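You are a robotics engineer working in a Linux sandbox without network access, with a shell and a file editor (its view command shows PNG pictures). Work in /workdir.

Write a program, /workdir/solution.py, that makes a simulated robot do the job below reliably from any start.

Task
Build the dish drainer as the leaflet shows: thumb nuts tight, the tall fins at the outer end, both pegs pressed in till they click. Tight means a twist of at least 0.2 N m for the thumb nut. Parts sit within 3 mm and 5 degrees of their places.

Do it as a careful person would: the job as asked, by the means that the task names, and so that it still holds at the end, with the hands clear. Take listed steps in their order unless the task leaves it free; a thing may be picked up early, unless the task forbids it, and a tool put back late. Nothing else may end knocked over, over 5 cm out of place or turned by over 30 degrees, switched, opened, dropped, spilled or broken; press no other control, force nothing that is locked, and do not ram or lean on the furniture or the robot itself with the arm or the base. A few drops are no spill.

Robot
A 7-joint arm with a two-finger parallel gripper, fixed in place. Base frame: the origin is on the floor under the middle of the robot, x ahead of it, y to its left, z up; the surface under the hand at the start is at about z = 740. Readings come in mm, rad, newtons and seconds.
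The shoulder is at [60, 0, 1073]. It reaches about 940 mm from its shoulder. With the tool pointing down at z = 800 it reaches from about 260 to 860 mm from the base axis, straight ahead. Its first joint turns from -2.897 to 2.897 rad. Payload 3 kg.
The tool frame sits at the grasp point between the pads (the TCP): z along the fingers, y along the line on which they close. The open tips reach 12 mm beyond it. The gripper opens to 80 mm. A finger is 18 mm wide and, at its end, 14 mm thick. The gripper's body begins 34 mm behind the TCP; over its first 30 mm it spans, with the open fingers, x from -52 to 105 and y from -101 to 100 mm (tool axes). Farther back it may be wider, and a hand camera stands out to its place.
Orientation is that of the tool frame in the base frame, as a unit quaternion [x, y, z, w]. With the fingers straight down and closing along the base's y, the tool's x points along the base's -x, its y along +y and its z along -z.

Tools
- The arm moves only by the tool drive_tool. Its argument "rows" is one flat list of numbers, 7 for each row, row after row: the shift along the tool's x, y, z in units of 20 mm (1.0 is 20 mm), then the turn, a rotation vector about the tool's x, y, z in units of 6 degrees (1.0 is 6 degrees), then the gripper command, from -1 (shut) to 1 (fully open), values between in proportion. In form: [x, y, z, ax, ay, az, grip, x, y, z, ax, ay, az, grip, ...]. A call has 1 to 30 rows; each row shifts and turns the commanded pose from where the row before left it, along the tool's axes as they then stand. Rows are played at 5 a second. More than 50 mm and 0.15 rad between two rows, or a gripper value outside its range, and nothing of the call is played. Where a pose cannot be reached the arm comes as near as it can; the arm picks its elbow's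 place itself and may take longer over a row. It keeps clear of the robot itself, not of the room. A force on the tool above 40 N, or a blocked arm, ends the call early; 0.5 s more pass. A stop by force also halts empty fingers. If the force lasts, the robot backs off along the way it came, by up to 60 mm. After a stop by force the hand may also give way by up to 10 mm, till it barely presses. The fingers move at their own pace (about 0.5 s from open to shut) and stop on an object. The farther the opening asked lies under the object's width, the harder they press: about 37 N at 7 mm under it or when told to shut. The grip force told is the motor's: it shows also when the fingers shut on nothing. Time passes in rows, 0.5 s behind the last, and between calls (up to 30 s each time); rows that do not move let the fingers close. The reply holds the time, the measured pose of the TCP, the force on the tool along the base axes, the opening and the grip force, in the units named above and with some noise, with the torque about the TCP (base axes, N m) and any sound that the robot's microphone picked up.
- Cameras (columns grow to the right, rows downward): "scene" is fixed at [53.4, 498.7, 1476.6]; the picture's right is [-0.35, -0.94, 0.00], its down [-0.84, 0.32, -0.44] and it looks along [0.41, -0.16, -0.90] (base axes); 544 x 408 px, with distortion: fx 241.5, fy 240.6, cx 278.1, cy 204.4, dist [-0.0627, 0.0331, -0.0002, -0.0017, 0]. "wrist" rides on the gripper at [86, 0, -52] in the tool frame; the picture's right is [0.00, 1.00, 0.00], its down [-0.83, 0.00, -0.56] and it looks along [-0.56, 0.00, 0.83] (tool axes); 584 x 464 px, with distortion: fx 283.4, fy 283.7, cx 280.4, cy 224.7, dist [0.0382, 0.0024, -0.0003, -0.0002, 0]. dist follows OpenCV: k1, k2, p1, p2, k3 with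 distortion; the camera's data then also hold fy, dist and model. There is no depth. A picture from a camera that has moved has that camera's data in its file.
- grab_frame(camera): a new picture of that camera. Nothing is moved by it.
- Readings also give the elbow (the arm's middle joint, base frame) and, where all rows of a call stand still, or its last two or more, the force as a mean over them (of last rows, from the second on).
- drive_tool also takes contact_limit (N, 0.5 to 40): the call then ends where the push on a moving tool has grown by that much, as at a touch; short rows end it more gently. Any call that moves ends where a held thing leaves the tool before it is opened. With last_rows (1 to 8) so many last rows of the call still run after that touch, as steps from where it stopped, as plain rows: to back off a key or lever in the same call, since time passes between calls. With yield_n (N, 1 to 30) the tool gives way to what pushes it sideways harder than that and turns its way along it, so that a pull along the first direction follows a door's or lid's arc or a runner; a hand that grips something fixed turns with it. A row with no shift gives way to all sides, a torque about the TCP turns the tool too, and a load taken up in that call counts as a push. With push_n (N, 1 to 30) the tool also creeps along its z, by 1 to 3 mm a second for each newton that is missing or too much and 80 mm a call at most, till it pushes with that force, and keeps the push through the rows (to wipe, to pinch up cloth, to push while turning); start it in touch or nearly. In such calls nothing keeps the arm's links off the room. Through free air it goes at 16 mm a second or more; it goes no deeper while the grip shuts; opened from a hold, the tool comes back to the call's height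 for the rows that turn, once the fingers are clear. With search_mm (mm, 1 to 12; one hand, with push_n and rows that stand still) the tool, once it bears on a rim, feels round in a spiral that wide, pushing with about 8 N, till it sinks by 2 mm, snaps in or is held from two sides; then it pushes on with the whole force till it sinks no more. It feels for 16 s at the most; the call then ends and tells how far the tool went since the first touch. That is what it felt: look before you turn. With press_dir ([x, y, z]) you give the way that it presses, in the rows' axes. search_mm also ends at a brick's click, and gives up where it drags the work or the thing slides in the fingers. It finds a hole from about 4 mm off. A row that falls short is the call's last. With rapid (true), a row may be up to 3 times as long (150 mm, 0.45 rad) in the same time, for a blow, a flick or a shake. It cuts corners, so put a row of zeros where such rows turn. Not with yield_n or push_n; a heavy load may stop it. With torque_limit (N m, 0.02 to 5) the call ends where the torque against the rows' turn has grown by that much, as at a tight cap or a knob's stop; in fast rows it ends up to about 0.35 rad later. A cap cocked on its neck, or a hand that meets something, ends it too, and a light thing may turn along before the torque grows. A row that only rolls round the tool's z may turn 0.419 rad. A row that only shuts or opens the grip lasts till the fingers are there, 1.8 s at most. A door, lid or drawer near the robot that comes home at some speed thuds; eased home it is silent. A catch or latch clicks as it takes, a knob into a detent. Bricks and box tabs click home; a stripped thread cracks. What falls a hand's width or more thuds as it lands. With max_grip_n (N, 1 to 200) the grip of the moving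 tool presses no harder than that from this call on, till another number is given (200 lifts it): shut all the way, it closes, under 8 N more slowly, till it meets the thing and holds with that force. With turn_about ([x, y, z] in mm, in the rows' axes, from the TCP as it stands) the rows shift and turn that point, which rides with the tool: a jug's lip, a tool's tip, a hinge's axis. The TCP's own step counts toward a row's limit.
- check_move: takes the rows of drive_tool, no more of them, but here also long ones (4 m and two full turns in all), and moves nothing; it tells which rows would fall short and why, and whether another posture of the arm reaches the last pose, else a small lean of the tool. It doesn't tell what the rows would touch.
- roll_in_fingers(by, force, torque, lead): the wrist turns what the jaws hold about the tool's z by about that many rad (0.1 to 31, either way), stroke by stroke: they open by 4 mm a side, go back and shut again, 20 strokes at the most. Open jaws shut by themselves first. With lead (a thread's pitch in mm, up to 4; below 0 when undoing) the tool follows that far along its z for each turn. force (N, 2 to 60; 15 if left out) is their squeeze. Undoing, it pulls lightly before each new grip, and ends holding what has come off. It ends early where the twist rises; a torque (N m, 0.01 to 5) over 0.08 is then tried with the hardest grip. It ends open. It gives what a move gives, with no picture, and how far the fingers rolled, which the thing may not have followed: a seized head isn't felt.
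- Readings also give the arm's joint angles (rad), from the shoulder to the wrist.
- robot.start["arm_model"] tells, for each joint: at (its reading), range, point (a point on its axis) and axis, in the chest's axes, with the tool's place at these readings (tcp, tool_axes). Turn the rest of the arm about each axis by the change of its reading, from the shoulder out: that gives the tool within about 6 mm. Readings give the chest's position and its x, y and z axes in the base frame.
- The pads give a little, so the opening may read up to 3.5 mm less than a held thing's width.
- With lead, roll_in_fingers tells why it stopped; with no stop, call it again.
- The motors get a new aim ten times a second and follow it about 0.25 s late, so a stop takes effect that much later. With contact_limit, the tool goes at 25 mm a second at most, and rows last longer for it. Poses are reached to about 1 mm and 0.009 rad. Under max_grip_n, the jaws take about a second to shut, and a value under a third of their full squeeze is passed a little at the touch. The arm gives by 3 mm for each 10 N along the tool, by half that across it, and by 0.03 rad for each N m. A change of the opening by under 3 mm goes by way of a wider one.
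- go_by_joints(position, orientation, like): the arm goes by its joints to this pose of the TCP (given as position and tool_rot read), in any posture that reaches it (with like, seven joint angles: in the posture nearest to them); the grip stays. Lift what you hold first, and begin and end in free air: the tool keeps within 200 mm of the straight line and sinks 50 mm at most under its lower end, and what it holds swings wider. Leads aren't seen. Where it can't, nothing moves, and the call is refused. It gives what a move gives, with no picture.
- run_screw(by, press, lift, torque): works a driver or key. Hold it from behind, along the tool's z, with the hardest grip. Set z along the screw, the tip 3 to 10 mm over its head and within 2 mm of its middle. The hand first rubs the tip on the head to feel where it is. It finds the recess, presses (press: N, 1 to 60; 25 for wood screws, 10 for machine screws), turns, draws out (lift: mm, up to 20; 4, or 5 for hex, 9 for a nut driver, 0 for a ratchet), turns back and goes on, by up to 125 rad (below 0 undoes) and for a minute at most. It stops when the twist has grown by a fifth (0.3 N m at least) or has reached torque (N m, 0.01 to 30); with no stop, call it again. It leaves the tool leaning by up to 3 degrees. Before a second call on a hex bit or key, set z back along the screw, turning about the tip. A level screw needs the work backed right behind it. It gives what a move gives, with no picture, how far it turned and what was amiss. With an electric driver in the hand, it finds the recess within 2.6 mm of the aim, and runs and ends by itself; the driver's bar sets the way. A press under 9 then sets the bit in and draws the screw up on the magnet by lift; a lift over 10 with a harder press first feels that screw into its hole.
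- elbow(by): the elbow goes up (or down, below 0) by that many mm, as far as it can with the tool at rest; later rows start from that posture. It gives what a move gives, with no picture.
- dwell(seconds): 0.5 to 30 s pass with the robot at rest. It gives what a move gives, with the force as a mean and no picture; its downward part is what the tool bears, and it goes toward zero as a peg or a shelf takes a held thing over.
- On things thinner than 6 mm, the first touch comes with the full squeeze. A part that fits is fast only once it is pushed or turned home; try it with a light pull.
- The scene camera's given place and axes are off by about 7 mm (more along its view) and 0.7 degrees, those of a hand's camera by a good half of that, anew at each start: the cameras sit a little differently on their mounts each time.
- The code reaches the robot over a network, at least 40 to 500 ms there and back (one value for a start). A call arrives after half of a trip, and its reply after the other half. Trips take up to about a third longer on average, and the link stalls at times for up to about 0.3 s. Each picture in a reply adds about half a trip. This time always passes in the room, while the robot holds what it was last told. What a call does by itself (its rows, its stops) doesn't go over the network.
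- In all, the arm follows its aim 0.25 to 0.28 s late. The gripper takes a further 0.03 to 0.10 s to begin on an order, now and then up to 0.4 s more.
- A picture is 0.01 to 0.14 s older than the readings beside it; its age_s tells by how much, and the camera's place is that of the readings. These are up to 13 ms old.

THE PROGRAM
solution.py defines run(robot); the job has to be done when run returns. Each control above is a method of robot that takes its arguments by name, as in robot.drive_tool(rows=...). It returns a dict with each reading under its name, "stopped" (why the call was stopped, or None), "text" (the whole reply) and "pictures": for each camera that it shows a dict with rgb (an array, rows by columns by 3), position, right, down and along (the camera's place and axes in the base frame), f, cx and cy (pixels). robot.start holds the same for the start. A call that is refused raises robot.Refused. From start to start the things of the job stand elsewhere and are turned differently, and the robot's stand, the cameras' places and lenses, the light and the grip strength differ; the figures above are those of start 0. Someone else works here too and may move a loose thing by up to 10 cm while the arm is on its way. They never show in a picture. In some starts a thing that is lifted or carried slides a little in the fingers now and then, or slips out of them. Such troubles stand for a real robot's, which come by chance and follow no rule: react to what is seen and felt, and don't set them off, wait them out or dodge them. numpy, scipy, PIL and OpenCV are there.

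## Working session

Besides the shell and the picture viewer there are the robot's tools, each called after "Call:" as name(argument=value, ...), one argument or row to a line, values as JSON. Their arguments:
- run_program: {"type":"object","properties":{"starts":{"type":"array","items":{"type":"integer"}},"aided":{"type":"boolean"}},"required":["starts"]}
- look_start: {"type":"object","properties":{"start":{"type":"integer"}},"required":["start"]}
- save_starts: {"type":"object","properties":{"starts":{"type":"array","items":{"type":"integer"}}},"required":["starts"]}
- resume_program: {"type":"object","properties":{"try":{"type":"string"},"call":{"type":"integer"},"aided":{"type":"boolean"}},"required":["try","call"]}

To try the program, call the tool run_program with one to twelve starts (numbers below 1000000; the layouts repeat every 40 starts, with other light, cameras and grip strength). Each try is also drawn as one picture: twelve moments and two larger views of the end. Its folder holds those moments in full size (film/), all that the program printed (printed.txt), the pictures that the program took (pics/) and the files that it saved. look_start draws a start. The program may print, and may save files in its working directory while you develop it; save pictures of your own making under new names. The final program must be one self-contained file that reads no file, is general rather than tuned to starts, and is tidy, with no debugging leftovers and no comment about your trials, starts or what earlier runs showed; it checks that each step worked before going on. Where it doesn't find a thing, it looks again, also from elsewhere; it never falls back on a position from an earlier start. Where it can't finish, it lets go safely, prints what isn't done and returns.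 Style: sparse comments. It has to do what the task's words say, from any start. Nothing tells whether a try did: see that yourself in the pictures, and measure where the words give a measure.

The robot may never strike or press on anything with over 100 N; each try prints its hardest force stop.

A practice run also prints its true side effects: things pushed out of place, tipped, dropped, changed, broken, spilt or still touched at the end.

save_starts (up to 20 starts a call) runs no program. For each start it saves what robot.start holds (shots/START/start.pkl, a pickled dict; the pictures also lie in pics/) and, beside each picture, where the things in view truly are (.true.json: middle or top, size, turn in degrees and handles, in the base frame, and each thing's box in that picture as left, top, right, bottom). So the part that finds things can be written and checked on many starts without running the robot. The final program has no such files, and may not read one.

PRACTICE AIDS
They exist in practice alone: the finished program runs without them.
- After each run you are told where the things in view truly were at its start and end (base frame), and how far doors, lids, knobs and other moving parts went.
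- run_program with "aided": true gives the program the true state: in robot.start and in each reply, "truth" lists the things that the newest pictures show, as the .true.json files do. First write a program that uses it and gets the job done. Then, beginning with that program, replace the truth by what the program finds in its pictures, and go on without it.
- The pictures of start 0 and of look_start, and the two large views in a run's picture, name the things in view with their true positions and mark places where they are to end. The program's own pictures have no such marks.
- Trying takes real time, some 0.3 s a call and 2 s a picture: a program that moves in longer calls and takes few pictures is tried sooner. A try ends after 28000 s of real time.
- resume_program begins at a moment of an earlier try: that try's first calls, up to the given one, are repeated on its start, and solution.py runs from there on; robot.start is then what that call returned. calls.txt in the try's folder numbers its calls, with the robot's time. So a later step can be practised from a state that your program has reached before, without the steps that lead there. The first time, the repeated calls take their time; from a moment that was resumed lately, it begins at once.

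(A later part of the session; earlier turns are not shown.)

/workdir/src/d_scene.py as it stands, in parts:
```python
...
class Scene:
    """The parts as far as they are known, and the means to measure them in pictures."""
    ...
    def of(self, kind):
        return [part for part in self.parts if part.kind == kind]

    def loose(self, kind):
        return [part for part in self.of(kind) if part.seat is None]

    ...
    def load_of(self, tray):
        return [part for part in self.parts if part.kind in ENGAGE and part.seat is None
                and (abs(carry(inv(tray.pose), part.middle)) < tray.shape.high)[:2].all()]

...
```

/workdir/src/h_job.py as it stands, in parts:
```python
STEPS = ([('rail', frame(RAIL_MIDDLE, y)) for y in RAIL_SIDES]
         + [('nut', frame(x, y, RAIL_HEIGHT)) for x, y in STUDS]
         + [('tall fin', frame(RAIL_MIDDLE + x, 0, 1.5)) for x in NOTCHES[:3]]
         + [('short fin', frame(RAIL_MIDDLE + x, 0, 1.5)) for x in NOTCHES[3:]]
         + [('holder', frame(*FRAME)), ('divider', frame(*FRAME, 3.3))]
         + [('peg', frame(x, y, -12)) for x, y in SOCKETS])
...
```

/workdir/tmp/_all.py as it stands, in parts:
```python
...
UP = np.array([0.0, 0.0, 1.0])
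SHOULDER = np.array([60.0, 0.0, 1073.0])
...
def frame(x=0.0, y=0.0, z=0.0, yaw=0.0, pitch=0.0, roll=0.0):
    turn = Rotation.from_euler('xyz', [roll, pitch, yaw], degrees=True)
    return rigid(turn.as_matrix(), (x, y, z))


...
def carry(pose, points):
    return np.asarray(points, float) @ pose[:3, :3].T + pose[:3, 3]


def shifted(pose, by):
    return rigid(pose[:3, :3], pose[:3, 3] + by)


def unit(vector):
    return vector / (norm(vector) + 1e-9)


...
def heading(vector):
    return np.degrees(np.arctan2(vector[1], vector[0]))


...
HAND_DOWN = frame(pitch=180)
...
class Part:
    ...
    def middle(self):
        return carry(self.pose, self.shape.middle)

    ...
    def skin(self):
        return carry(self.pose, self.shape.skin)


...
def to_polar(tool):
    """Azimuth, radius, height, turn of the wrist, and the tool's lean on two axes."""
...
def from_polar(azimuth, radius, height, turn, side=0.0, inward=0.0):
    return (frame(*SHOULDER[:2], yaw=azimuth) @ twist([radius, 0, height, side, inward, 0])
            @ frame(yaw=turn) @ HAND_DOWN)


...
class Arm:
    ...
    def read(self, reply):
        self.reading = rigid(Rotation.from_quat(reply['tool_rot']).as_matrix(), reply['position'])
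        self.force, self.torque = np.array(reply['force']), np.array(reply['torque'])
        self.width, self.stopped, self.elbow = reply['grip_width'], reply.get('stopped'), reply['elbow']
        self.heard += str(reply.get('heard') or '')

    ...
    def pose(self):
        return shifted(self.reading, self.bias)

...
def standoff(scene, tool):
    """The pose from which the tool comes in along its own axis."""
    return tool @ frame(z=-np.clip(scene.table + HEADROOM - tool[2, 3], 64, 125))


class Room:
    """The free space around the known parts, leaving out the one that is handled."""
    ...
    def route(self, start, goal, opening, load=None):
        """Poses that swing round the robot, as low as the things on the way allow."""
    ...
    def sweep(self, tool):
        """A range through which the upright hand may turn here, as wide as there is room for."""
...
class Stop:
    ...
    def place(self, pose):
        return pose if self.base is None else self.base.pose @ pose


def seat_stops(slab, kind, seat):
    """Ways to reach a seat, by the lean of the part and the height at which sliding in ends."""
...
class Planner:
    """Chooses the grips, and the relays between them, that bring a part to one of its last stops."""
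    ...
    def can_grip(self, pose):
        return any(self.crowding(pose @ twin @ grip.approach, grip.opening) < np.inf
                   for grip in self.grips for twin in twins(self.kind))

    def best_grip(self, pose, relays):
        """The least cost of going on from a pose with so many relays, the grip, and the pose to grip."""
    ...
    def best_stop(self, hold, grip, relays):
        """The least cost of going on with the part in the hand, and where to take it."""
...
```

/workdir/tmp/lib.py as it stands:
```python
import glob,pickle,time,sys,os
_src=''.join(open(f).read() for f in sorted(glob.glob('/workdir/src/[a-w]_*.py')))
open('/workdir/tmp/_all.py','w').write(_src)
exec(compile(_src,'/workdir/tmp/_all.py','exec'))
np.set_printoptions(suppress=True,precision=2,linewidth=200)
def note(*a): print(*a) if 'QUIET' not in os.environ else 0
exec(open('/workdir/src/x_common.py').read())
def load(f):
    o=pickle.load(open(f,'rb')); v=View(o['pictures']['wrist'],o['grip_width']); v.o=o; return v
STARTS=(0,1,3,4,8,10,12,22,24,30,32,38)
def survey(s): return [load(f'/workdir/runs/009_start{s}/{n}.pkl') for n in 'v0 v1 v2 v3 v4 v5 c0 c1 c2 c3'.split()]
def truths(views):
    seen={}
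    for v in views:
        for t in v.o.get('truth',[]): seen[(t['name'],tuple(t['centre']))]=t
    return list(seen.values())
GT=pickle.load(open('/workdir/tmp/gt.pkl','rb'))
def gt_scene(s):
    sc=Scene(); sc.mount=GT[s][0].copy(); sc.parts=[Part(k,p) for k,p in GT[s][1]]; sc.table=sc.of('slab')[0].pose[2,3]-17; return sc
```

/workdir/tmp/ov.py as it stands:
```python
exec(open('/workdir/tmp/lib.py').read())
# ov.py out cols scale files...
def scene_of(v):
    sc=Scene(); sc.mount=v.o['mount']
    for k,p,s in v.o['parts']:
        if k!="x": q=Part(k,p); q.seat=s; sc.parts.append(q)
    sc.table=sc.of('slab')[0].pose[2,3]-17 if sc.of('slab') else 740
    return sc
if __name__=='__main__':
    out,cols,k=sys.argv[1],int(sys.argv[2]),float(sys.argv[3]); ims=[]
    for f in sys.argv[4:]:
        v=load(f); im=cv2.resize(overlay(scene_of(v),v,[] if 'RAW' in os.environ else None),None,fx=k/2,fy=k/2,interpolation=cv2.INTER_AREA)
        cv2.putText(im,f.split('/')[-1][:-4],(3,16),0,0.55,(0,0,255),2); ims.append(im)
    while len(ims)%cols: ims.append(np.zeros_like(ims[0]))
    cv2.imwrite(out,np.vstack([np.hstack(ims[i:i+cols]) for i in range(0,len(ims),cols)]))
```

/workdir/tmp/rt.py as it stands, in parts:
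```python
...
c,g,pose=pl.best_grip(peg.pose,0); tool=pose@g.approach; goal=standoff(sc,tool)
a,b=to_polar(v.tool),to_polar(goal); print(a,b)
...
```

```bash
cd /workdir; python3 tmp/sm.py 033 2>/dev/null | cut -c1-150 | head -120; grep -h caught runs/033*/log.txt | cut -c6- | paste - - - 
```

```text
== 033_start150 354 END
   holder  029  92 WARN TEST error [ 1.4 -4.4 0 ] True
   divider 047  147 down [ 1.3 1.1 62.6] [ 0.6 -0.4 0.8] in row 5: the force on the tool 
== 033_start153 422 END
   holder  031  87 in hand 0.59 0.78 0.59 0.52 0.56 [ 1.4 0 0.9 0 3.1 0 ]
   holder  031  87 WARN TEST error [2.6 0.8 0 ] True
   divider 049  125 down [ 2.3 1.2 83.6] [ 0.6 -0.7 1 ] in row 5: the force on the tool 
   divider 137  251 SETBACK the divider did not go in
   divider 137  251 to stand [652 250 758] up [0 0 1] tool [29 0 -0]
   divider 200  283 sits holder [-7.3 0.2 4.9 -0.8 5.4 0.1] 0.65
   divider 206  294 sits holder [-7.3 -1.1 4.5 0.2 5.1 -0.1] 0.80
   divider 206  294 WARN not seated holder
   divider 218  323 fallen holder [614 404 803] up [ 0.9 -0.1 10 ] 0.87 1.02
   holder  229  344 WARN TEST along [-1.9 2.4 0 ]
== 033_start157 493 END
   holder  025  76 seen 0.65 [-3.1 1.4 -0.1 0 0 -0.3]
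   holder  031  88 in hand 0.71 0.65 0.72 0.34 0.67 [ 0.3 0.3 2.9 -0.2 -0.4 0.3]
   holder  031  88 WARN TEST error [ 3.1 0 0 ] True
   divider 049  133 down [ 0.5 0.4 81.3] [0.1 0.3 1.8] in row 5: the force on the tool 
   divider 137  288 SETBACK the divider did not go in
   divider 137  288 to stand [727 126 758] up [0 0 1] tool [45 0 0]
   divider 200  323 sits holder [-8.2 -0.7 4.5 0.5 5.1 0.3] 0.92
   divider 206  336 sits holder [-8.1 -0.9 4.4 0.2 4.9 0.1] 0.82
   divider 206  336 WARN not seated holder
   divider 218  368 fallen holder [656 293 802] up [ 0.9 -0.1 10 ] 0.86 0.96
   holder  228  389 WARN TEST along [-3 2.6 0 ]
   holder  228  407 down [-0.2 1.6 8.3] [-1.5 0 0.7] in row 5: the force on the tool 
== 033_start164 206 END
   holder  031  86 WARN TEST error [4 0.8 0 ] True
   divider 043 111 SLIP [511.6 394.6 962.7]
   divider 061  139 fallen divider [645 397 743] up [-10 0 -0] 0.90 1.09
== 033_start168 538 END
   holder  029  89 WARN TEST error [ 2.2 -3.6 0 ] True
   divider 047  139 down [ 0.7 1.1 61.6] [ 0.3 0 -0.7] in row 5: the force on the tool 
   divider 135  304 SETBACK the divider did not go in
   divider 135  304 to stand [632 140 759] up [0 0 1] tool [23 0 1]
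   divider 198  344 sits holder [-7.6 0.3 4.4 0.7 4.9 0.3] 0.75
   divider 204  356 sits holder [-8.2 -1 4.3 0 5.1 0.4] 0.75
   divider 204  356 WARN not seated holder
   divider 216  390 fallen holder [701 315 803] up [ 0.9 -0.1 10 ] 0.81 0.93
   holder  226  413 WARN TEST along [ 1.8 -1.9 0 ]
   holder  226  433 down [0.2 0.9 7.8] [-1.2 -0.7 -0.6] in row 4: the force on the tool 
== 033_start169 224 END
   holder  031  83 WARN TEST error [-1.7 -4.1 0 ] False
   holder  045  103 sits holder [ 0.6 3.2 4.4 9.1 -0.4 0.7] 0.74
   holder  045  103 WARN not seated holder
   holder  057  135 fallen holder [689 245 802] up [-0.1 -1.7 9.9] 0.81 0.94
   holder  067  155 WARN TEST along [-2.2 2 0 ]
== 033_start171 253 END
   holder  031  86 WARN TEST error [-1.9 2.9 0 ] False
   holder  045  106 sits holder [ 3.3 3 8.7 0.4 -0.1 -0.1] 0.78
   holder  045  106 WARN not seated holder
   holder  057  139 fallen holder [635 7 807] up [ 0 0 10] 0.86 1.01
   holder  067  157 WARN TEST along [-0.2 -3 0 ]
   holder  067  173 down [1.3 0.4 8.1] [-0.8 -0.3 0 ] in row 5: the force on the tool 
== 033_start179 296 END
   holder  029  91 WARN TEST error [1.5 4 0 ] False
   holder  043  118 sits holder [ 1 -7.8 5.3 -8.8 -0.9 0.8] 0.63
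   holder  043  118 WARN not seated holder
   holder  055  154 fallen holder [699 334 804] up [-0.1 1.5 9.9] 0.79 0.86
   holder  065  178 in hand 0.39 0.34 0.28 0.28 0.31 [0 -0.1 -0.2 0.1 -0.4 -0.1]
   holder  065  178 WARN TEST along [-2.1 1.6 0 ]
   holder  065  199 down [ 1.8 0.7 10.2] [-0.2 -0.1 -0.4] in row 5: the force on the tool 
  caught 0.70 0.62 0.54 0.65 0.60 0.64	  caught 0.61 0.51 0.49 0.65 0.62 0.63	  caught 0.70 0.52 0.34 0.80 0.56 0.53
  caught 0.83 0.60 0.38 0.57 0.50 0.44	  caught 0.82 0.71 0.45 0.70 0.70 0.72	  caught 0.83 0.63 0.66 0.92 0.63 0.73
  caught 0.63 0.47 0.42 0.82 0.45 0.49	  caught 0.88 0.65 0.52 0.62 0.61 0.47	  caught 0.88 0.64 0.70 0.71 0.72 0.70
  caught 0.79 0.64 0.47 0.61 0.61 0.62	  caught 0.59 0.51 0.37 0.75 0.51 0.60	  caught 0.59 0.44 0.36 0.75 0.50 0.52
  caught 0.80 0.49 0.47 0.53 0.62 0.66	  caught 0.71 0.58 0.49 0.56 0.57 0.55	  caught 0.46 0.74 0.31 0.51 0.56 0.46
  caught 0.72 0.54 0.51 0.54 0.54 0.54	  caught 0.83 0.74 0.53 0.68 0.69 0.60	  caught 0.54 0.38 0.64 0.62 0.61 0.78
  caught 0.83 0.58 0.48 0.63 0.64 0.58	  caught 0.82 0.54 0.42 0.66 0.61 0.53	  caught 0.41 0.29 0.63 0.34 0.44 0.40
  caught 0.80 0.52 0.37 0.53 0.57 0.46	  caught 0.73 0.59 0.45 0.56 0.54 0.55	
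```

```bash
cd /workdir && cat tmp/hold.py; echo ------; cat tmp/pl.py; ls tmp/*.py tmp/*.pkl; ls shots | head -50 | tr '\n' ' '; ls shots/0 shots/0/pics
```

```text
import os; os.environ['QUIET']='1'
__name__='x'; exec(open('/workdir/tmp/ov.py').read())
import re
seen={}
for d in sorted(glob.glob('/workdir/runs/02[1-8]*'),reverse=True):
    s=int(d.split('start')[1])%40
    if s in seen or not os.path.exists(d+'/log.txt'): continue
    L=open(d+'/log.txt').read().split('pick holder')
    if len(L)<2 or 'DROPPED' in L[0]: continue
    f=re.findall(r'\[(p\d+)\]',L[1])
    if f and os.path.exists(d+'/'+f[0]+'.pkl'): seen[s]=d+'/'+f[0]+'.pkl'
for s,f in sorted(seen.items()):
    sc=scene_of(load(f)); 
    if not sc.loose('holder'): continue
    h=sc.of('holder')[0]; sc.border=cv2.convexHull(np.float32(np.vstack([part.skin[:, :2] for part in sc.parts])))
    P=Planner(sc,h,seat_stops(sc.of('slab')[0],'holder',frame(*FRAME))); c,g,pose=P.best_grip(h.pose,0)
    n=sum(P.crowding(h.pose@tw@x.approach,x.opening)<np.inf for x in P.grips for tw in twins('holder'))
    print(s,to_polar(h.pose)[:2].round(),n,'%.1f'%c,g and (g.width,g.opening,g.pose[:3,3].round(),to_polar(pose@g.approach)[3:].round()),flush=True)
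------
__name__='x'; exec(open('/workdir/tmp/ov.py').read())
for i,(d,pic,kind,parts,table,border) in enumerate(pickle.load(open('/workdir/tmp/cases.pkl','rb'))):
    if sys.argv[1:] and str(i) not in sys.argv[1:]: continue
    sc=Scene(); sc.table,sc.border=table,border
    for k,p,s in parts: q=Part(k,p); q.seat=s; sc.parts.append(q)
    part=sc.parts[-1]; slab=sc.of('slab')[0]
    seat=next(s for k,s in STEPS if k==kind and not any(q.seat is not None and np.allclose(q.seat,s) for q in sc.parts))
    t=time.time(); P=Planner(sc,part,seat_stops(slab,kind,seat)); res='NOWAY'
    for relays in range(4):
        c,g,pose=P.best_grip(part.pose,relays)
        if g:
            st=P.best_stop(g.pose,g,relays)[1]
            res=f'relays {relays} cost {c:.0f} w {g.width} at {g.pose[:3,3].round()} tool {to_polar(pose@g.approach)[3:].round()} -> {st.base and st.base.kind} up {st.pose[2,:3].round(1)}'; break
    else:
        n=[g.width for g in P.grips if any(P.crowding(part.pose@tw@g.approach,g.opening)<np.inf for tw in twins(kind))]
        res+=f' first grips {len(n)} {set(n)}'
    print(i,d[-7:],kind,part.pose[2,:3].round(1),res,'%.0fs'%(time.time()-t),flush=True)
    if 'NOWAY' in res:
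        t=time.time()
        try: tool,shift=plan_drag(sc,part); print('     drag',(tool[:3,3]-part.middle).round(),shift.round(),'space',cKDTree(Room(sc,part).cloud[:,:2]).query((part.skin+shift)[:,:2])[0].min().round(),'%.0fs'%(time.time()-t))
        except Failed as e: print('     no drag')
tmp/_all.py
tmp/base.py
tmp/c1.py
tmp/c2.py
tmp/c3.py
tmp/c4.py
tmp/c5.py
tmp/cases.pkl
tmp/collect_tail.py
tmp/crop.py
tmp/det0.pkl
tmp/det1.pkl
tmp/det10.pkl
tmp/det12.pkl
tmp/det22.pkl
tmp/det24.pkl
tmp/det3.pkl
tmp/det30.pkl
tmp/det32.pkl
tmp/det38.pkl
tmp/det4.pkl
tmp/det8.pkl
tmp/drop_tail.py
tmp/e.py
tmp/e1.py
tmp/e10.py
tmp/e11.py
tmp/e2.py
tmp/e3.py
tmp/e4.py
tmp/e5.py
tmp/e6.py
tmp/e7.py
tmp/e8.py
tmp/e9.py
tmp/ed.py
tmp/elb.py
tmp/fa.pkl
tmp/fa.py
tmp/feas.py
tmp/fin_tail.py
tmp/fin_tail2.py
tmp/fins.py
tmp/fl.pkl
tmp/fl.py
tmp/ft.py
tmp/gt.pkl
tmp/hold.py
tmp/hold2.py
tmp/hold_tail.py
tmp/hs.py
tmp/hs2.py
tmp/ih.py
tmp/ih2.py
tmp/ih_a.pkl
tmp/ih_b.pkl
tmp/ins.py
tmp/jd.py
tmp/lay.py
tmp/lay2.py
tmp/lib.py
tmp/m2.py
tmp/m3.py
tmp/m_slab.py
tmp/meas.py
tmp/mk.py
tmp/mont.py
tmp/ortho.py
tmp/ov.py
tmp/pl.py
tmp/q.py
tmp/q1.py
tmp/q2.py
tmp/q3.py
tmp/r1.py
tmp/refine.py
tmp/rt.py
tmp/seen.py
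tmp/sf.py
tmp/show.py
tmp/sm.py
tmp/st.py
tmp/t1.py
tmp/t10.py
tmp/t11.py
tmp/t2.py
tmp/t3.py
tmp/t4.py
tmp/t5.py
tmp/t6.py
tmp/t7.py
tmp/t8.py
tmp/t9.py
tmp/torque_tail.py
tmp/u1.py
tmp/u2.py
tmp/u3.py
tmp/u4.py
tmp/u5.py
tmp/u6.py
tmp/upset_tail.py
tmp/x1.py
tmp/x2.py
tmp/x_slab.pkl
tmp/zoom.py
0 1 10 11 12 13 14 15 16 17 18 19 2 20 21 22 23 24 25 26 27 28 29 3 30 31 32 33 34 35 36 37 38 39 4 5 6 7 8 80 87 9 shots/0:
pics
start.pkl

shots/0/pics:
000_scene.json
000_scene.png
000_scene.true.json
000_wrist.json
000_wrist.png
000_wrist.true.json
```

```bash
cd /workdir && cat > tmp/lays.py <<'E'
import os; os.environ['QUIET']='1'
__name__='x'; exec(open('/workdir/tmp/ov.py').read())
import re
L={}
for d in sorted(glob.glob('/workdir/runs/0[23]*'),reverse=True):
    s=int(d.split('start')[1])%40
    if s in L or not os.path.exists(d+'/log.txt'): continue
    t=open(d+'/log.txt').read().split(' pick ')
    if len(t)<2: continue
    f=re.findall(r'\[(p\d+)\]',t[1])
    if not f or not os.path.exists(d+'/'+f[0]+'.pkl'): continue
    o=pickle.load(open(d+'/'+f[0]+'.pkl','rb'))
    if 'parts' in o and len(o['parts'])==20: L[s]=[(k,p) for k,p,_ in o['parts']]
pickle.dump(L,open('/workdir/tmp/layouts.pkl','wb'))
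print(len(L),[s for s in range(40) if s not in L])
for s,P in sorted(L.items()):
    parts=[Part(k,p) for k,p in P]; g=lambda k:[p for p in parts if p.kind==k]
    sl=g('slab')[0]; az=to_polar(sl.pose)[0]
    def pol(p): a=to_polar(frame(*p.middle)); return '%4.0f %3.0f'%(a[0]-az,a[1])
    def clear(p,ex=()): return min(cKDTree(q.skin[:,:2]).query(p.skin[:,:2])[0].min() for q in parts if q is not p and q.kind not in ex)
    h=g('holder')[0]
    print('%2d az %3.0f r %3.0f yaw %4.0f | holder'%(s,az,to_polar(sl.pose)[1],(heading(sl.pose[:3,0])-az+180)%360-180),pol(h),'c%3.0f'%clear(h),'| stand',pol(g('stand')[0]),'c%3.0f'%clear(g('stand')[0],('peg','divider')),'| rack',pol(g('rack')[0]),'| rails',*[pol(p)+' c%3.0f'%clear(p) for p in g('rail')],'| nuts maxr %3.0f minc %3.0f'%(max(to_polar(p.pose)[1] for p in g('nut')),min(clear(p) for p in g('nut'))))
E
OMP_NUM_THREADS=1 python3 tmp/lays.py
```

```text
40 []
 0 az  52 r 579 yaw   91 | holder  -33 759 c 79 | stand  -35 549 c 23 | rack   28 747 | rails  -25 383 c 21    5 430 c 21 | nuts maxr 570 minc  23
 1 az  36 r 607 yaw  -75 | holder  -22 767 c 55 | stand  -33 697 c 31 | rack   32 626 | rails   56 506 c 79  -25 430 c110 | nuts maxr 590 minc  31
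 2 az  48 r 503 yaw  -92 | holder  -36 745 c 98 | stand  -40 568 c 40 | rack   31 685 | rails   35 394 c 47   -8 325 c 47 | nuts maxr 543 minc  40
 3 az  -1 r 478 yaw  -86 | holder  -31 747 c101 | stand  -37 512 c 23 | rack   36 598 | rails  -38 385 c 19   21 323 c 20 | nuts maxr 538 minc  19
 4 az  53 r 550 yaw  -91 | holder  -36 775 c174 | stand  -37 496 c 32 | rack   26 768 | rails  -18 319 c 50   23 408 c 44 | nuts maxr 599 minc  63
 5 az  37 r 549 yaw  -70 | holder  -28 756 c 47 | stand  -33 645 c 35 | rack   34 656 | rails   19 344 c 57  -24 429 c 51 | nuts maxr 733 minc  35
 6 az  47 r 585 yaw  -95 | holder  -32 677 c 28 | stand  -37 573 c 28 | rack   28 734 | rails  -10 402 c 21   22 458 c 21 | nuts maxr 629 minc  37
 7 az  51 r 494 yaw   85 | holder  -31 732 c 37 | stand  -35 615 c 37 | rack   30 750 | rails  -21 357 c 46   21 330 c 46 | nuts maxr 552 minc  39
 8 az  35 r 649 yaw  -81 | holder  -22 899 c115 | stand  -26 612 c 17 | rack   29 699 | rails    9 441 c 53  -27 515 c 20 | nuts maxr 689 minc  20
 9 az  31 r 598 yaw  -74 | holder  -13 870 c 78 | stand  -28 754 c 77 | rack   34 611 | rails   25 419 c 64  -16 512 c 36 | nuts maxr 639 minc  33
10 az  39 r 577 yaw  -83 | holder  -29 776 c 58 | stand  -34 673 c 58 | rack   30 719 | rails  -15 379 c 19  -15 436 c 19 | nuts maxr 563 minc  44
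11 az  14 r 562 yaw -109 | holder  -30 752 c 34 | stand  -40 501 c 40 | rack   28 741 | rails  -13 353 c 56   28 526 c 62 | nuts maxr 579 minc  40
12 az  33 r 627 yaw  -79 | holder  -26 559 c 31 | stand  -24 750 c 25 | rack   31 651 | rails    4 452 c 54   19 743 c 31 | nuts maxr 838 minc  27
13 az  41 r 567 yaw  -85 | holder  -36 740 c 80 | stand  -39 573 c 40 | rack   34 687 | rails    9 417 c 42  -15 351 c 38 | nuts maxr 540 minc  38
14 az  51 r 560 yaw  -95 | holder  -26 754 c 82 | stand  -35 526 c 31 | rack   32 697 | rails  -11 307 c 31   19 430 c 46 | nuts maxr 600 minc  31
15 az  40 r 627 yaw   96 | holder  -24 809 c 65 | stand  -34 680 c 66 | rack   28 674 | rails   14 432 c 58  -28 468 c 32 | nuts maxr 602 minc  25
16 az  40 r 601 yaw  -89 | holder  -25 789 c 69 | stand  -31 648 c 44 | rack   35 647 | rails   14 359 c 52    1 439 c 64 | nuts maxr 621 minc  45
17 az  36 r 581 yaw  -81 | holder  -19 796 c 51 | stand  -30 726 c 44 | rack   29 778 | rails   -2 459 c 26   -9 399 c 32 | nuts maxr 605 minc  44
18 az  46 r 543 yaw   87 | holder  -32 753 c116 | stand  -35 532 c 27 | rack   32 679 | rails   31 380 c 54  -10 354 c 29 | nuts maxr 522 minc  51
19 az  36 r 645 yaw  -75 | holder  -26 886 c 69 | stand  -29 741 c 66 | rack   30 689 | rails   10 449 c 20  -18 527 c 20 | nuts maxr 685 minc  54
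20 az  51 r 565 yaw  -92 | holder  -27 689 c 46 | stand  -36 557 c 46 | rack   30 676 | rails  -14 365 c 55   34 489 c 36 | nuts maxr 637 minc  27
21 az  45 r 623 yaw  -93 | holder  -15 837 c 30 | stand  -32 616 c 35 | rack   33 657 | rails   15 461 c 42  -29 479 c 35 | nuts maxr 629 minc  20
22 az  51 r 634 yaw  -98 | holder  -22 733 c 23 | stand  -32 674 c 25 | rack   26 758 | rails  -20 468 c 44   15 478 c 25 | nuts maxr 627 minc  25
23 az  42 r 625 yaw  -88 | holder  -22 740 c 21 | stand  -31 651 c 39 | rack   28 753 | rails  -14 472 c 27   20 421 c 35 | nuts maxr 645 minc  55
24 az  47 r 572 yaw  -92 | holder  -34 785 c 40 | stand  -33 644 c 27 | rack   31 724 | rails   13 423 c 37  -21 622 c 18 | nuts maxr 697 minc  37
25 az  45 r 533 yaw  -95 | holder  -27 740 c 99 | stand  -36 548 c 30 | rack   33 722 | rails   27 373 c 33  -13 358 c 33 | nuts maxr 524 minc  30
26 az  52 r 580 yaw -102 | holder  -34 782 c 66 | stand  -35 560 c 34 | rack   26 752 | rails  -20 395 c 41   17 448 c 43 | nuts maxr 670 minc  28
27 az  43 r 625 yaw   94 | holder  -46 698 c 54 | stand  -30 656 c 22 | rack   30 701 | rails   15 453 c 55  -19 528 c 22 | nuts maxr 611 minc  22
28 az  39 r 617 yaw  -87 | holder  -24 810 c 81 | stand  -34 655 c 45 | rack   32 652 | rails   12 410 c 40  -19 452 c 45 | nuts maxr 656 minc  67
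29 az  38 r 564 yaw  -89 | holder  -25 739 c 55 | stand  -33 603 c 43 | rack   32 676 | rails   24 359 c111  -25 437 c 27 | nuts maxr 675 minc  27
30 az  44 r 659 yaw  -90 | holder  -24 865 c 49 | stand  -29 772 c 49 | rack   25 769 | rails   -5 521 c 29   11 442 c 41 | nuts maxr 638 minc  41
31 az  15 r 568 yaw -108 | holder  -38 704 c 89 | stand  -41 521 c 89 | rack   30 726 | rails   29 431 c 45   -5 325 c 45 | nuts maxr 636 minc  37
32 az  -3 r 511 yaw  -86 | holder  -28 676 c 25 | stand  -32 574 c 21 | rack   34 656 | rails  -11 349 c 30   10 288 c 34 | nuts maxr 483 minc  30
33 az  47 r 654 yaw  -98 | holder  -23 834 c 87 | stand  -28 672 c 32 | rack   29 734 | rails  -16 405 c 67   12 472 c 62 | nuts maxr 660 minc  32
34 az  43 r 613 yaw  -89 | holder  -28 716 c 62 | stand  -36 589 c 48 | rack   33 630 | rails   -2 349 c 35   -0 451 c 26 | nuts maxr 562 minc  48
35 az  15 r 547 yaw -107 | holder  -38 728 c147 | stand  -40 497 c 67 | rack   28 733 | rails   10 319 c 35   11 440 c 40 | nuts maxr 593 minc  35
36 az  30 r 563 yaw  -74 | holder  -17 806 c 34 | stand  -29 550 c 38 | rack   40 574 | rails   13 365 c 30  -13 356 c 30 | nuts maxr 759 minc  30
37 az  35 r 591 yaw  -76 | holder  -24 830 c 35 | stand  -28 719 c 35 | rack   32 654 | rails   -9 385 c 33  -11 456 c 33 | nuts maxr 661 minc  39
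38 az  47 r 651 yaw  -87 | holder  -17 464 c 33 | stand  -29 692 c 48 | rack   30 751 | rails   10 467 c 23  -18 378 c 23 | nuts maxr 719 minc  41
39 az  10 r 586 yaw  -99 | holder  -33 793 c 78 | stand  -36 562 c 52 | rack   30 720 | rails  -34 368 c 65   17 431 c 33 | nuts maxr 610 minc  52
```

```bash
cd /workdir && cat > tmp/mc.py <<'E'
import os; os.environ['QUIET']='1'
__name__='x'; exec(open('/workdir/tmp/ov.py').read())
L=pickle.load(open('/workdir/tmp/layouts.pkl','rb'))
def make(seed):
    rng=np.random.default_rng(seed); sc=Scene()
    sc.parts=[Part(k,p) for k,p in L[seed%40]]; slab=sc.of('slab')[0]; sc.table=slab.pose[2,3]-17
    out=unit((slab.middle-SHOULDER)*(1,1,0))*rng.uniform(-25,25)
    for p in sc.parts: p.pose=shifted(p.pose,out)
    groups=[[t]+sc.load_of(t) for t in sc.of('rack')+sc.of('stand')]+[[p] for p in sc.parts if p.kind in('holder','rail','nut')]
    big=rng.integers(len(groups))
    for i,g in enumerate(groups):
        others=cKDTree(np.vstack([p.skin[::2,:2] for p in sc.parts if p not in g]))
        for _ in range(30):
            d=rng.normal(0,25,2) if i!=big else frame(yaw=rng.uniform(0,360))[:2,0]*rng.uniform(40,100)
            yaw=rng.uniform(0,360) if g[0].kind=='holder' else rng.normal(0,10)
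            m=frame(*(g[0].middle[:2]+d),0,yaw)@frame(*-g[0].middle[:2])
            r=norm((carry(m,g[0].middle)-SHOULDER)[:2])
            if 280<r<{'holder':900,'nut':850,'rack':790,'stand':790,'rail':760}[g[0].kind] and others.query(carry(m,np.vstack([p.skin[::2] for p in g]))[:,:2])[0].min()>16:
                for p in g: p.pose=m@p.pose
                break
    sc.border=cv2.convexHull(np.float32(np.vstack([part.skin[:, :2] for part in sc.parts])))
    return sc,slab
def trial(seed):
    sc,slab=make(seed); res=[]; t=time.time()
    for kind,seat in STEPS:
        parts=sc.loose(kind); Ps=[Planner(sc,p,seat_stops(slab,kind,seat)) for p in parts]
        for relays in range(3):
            c,g,pose,part,P=min([(*P.best_grip(p.pose,relays),p,P) for p,P in zip(parts,Ps)],key=lambda o:o[0])
            if g: break
        if not g: res.append('NOWAY %s r%.0f cangrip %s'%(kind,to_polar(frame(*part.middle))[1],P.can_grip(part.pose)))
        elif relays: res.append('%s relays %d'%(kind,relays))
        if g:
            tool=pose@g.approach; st=P.best_stop(g.pose,g,relays)[1]; goal=shifted(st.place(st.pose)@g.pose,(st.engage+28)*UP)
            if not Room(sc).route(from_polar(40,500,1000,0),standoff(sc,tool),max(g.opening,56)): res.append('NOROUTE in '+kind)
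            if not Room(sc,part).route(shifted(pose@g.pose,58*UP),goal,g.width,(inv(g.pose),part.shape)): res.append('NOROUTE '+kind)
        part.pose,part.seat=slab.pose@seat,seat
        if kind=='nut':
            try:
                lo,hi=Room(sc,part).sweep(from_polar(*to_polar(part.pose@frame(z=16)@HAND_DOWN)[:3],0))
                if hi-lo<50: res.append('sweep %d'%(hi-lo))
            except Failed: res.append('NOSWEEP')
    return res,time.time()-t
if sys.argv[1:] and sys.argv[1]!='lib':
    for seed in range(int(sys.argv[1]),int(sys.argv[2])):
        res,t=trial(seed); print(seed,'%.0fs'%t,'; '.join(res),flush=True)
E
export OMP_NUM_THREADS=1; (timeout 560 python3 tmp/mc.py 0 400 > tmp/mc_a.txt 2>&1 &) ; timeout 560 python3 tmp/mc.py 400 800 > tmp/mc_b.txt 2>&1; cat tmp/mc_a.txt tmp/mc_b.txt | wc -l; cat tmp/mc_a.txt tmp/mc_b.txt | awk 'NF>2'
```

```text
134
0 12s sweep 35
4 7s NOROUTE tall fin
30 7s NOROUTE holder
33 9s NOROUTE holder
40 7s sweep 35
44 8s NOROUTE tall fin
58 9s sweep 35
59 17s NOWAY holder r880 cangrip False
404 8s NOROUTE tall fin
418 9s sweep 35
437 7s NOROUTE holder
440 7s sweep 35
444 7s NOROUTE tall fin
452 9s NOWAY nut r847 cangrip False
456 8s sweep 45
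467 7s sweep 45
```

```bash
cd /workdir; ls; ls src tmp; wc -l src/*.py; cat build.py
```

```text
build.py
pics
runs
shots
solution.py
src
start0
tmp
src:
a_head.py
b_shapes.py
c_view.py
d_scene.py
e_find.py
e_later.py
f_arm.py
g_plan.py
h_job.py
x_common.py
y_dev.py

tmp:
_all.py
base.py
c1.py
c2.py
c3.py
c4.py
c5.py
cases.pkl
collect_tail.py
crop.py
d0.png
d1.png
d10.png
d11.png
d12.png
d13.png
d14.png
d2.png
d3.png
d4.png
d5.png
d6.png
d7.png
d8.png
d9.png
det0.pkl
det1.pkl
det10.pkl
det12.pkl
det22.pkl
det24.pkl
det3.pkl
det30.pkl
det32.pkl
det38.pkl
det4.pkl
det8.pkl
drop_tail.py
e.py
e1.py
e10.py
e11.py
e2.py
e3.py
e4.py
e5.py
e6.py
e7.py
e8.py
e9.py
ed.py
elb.py
f0.png
f1.png
f2.png
f3.png
f4.png
fa.pkl
fa.py
feas.py
fin_tail.py
fin_tail2.py
fins.py
fl.pkl
fl.py
ft.py
gt.pkl
h0.png
h1.png
h2.png
h3.png
h4.png
h5.png
hold.py
hold2.py
hold_tail.py
hs.py
hs2.py
ih.py
ih2.py
ih_a.pkl
ih_b.pkl
ins.py
jd.py
lay.py
lay0.png
lay2.py
lay20.png
layouts.pkl
lays.py
lib.py
m0.png
m12.png
m18.png
m2.py
m24.png
m3.py
m30.png
m36.png
m6.png
m_slab.py
mc.py
mc_a.txt
mc_b.txt
meas.py
mk.py
mont.py
n0.png
n1.png
n2.png
n3.png
n4.png
n5.png
o.png
o1.png
o1.txt
o2.png
o2.txt
ortho.py
ov.py
p0.png
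p1.png
p2.png
p3.png
p4.png
pl.py
pr.sh
q.py
q1.py
q2.py
q3.py
r0.png
r1.png
r1.py
r2.png
r3.png
r4.png
r5.png
r6.png
refine.py
rt.py
seen.py
sf.py
show.py
sm.py
src_v1
src_v2
src_v3
src_v4
src_v5
src_v6
st.py
t1.py
t10.py
t11.py
t2.py
t3.py
t4.py
t5.py
t6.py
t7.py
t8.py
t9.py
torque_tail.py
u1.py
u2.py
u3.py
u4.py
u5.py
u6.py
upset_tail.py
v.png
v2.png
v3.png
v4.png
v5.png
x1.py
x2.py
x_slab.pkl
zoom.py
   108 src/a_head.py
   268 src/b_shapes.py
    92 src/c_view.py
   227 src/d_scene.py
   231 src/e_find.py
   151 src/e_later.py
   145 src/f_arm.py
   347 src/g_plan.py
   663 src/h_job.py
    16 src/x_common.py
    32 src/y_dev.py
  2280 total
import sys,glob,re
# build.py -> final; build.py dev [tail.py] -> with logging
src=''.join(open(f).read() for f in sorted(glob.glob('/workdir/src/[a-w]_*.py')))
if len(sys.argv)>1:
    src+=open('/workdir/src/x_common.py').read()+open('/workdir/src/y_dev.py').read()
    if len(sys.argv)>2: src+=open(sys.argv[2]).read()
else: src=''.join(l for l in src.splitlines(True) if '#dbg' not in l)
open('/workdir/solution.py','w').write(src.rstrip()+'\n')
compile(src,'solution.py','exec')
```

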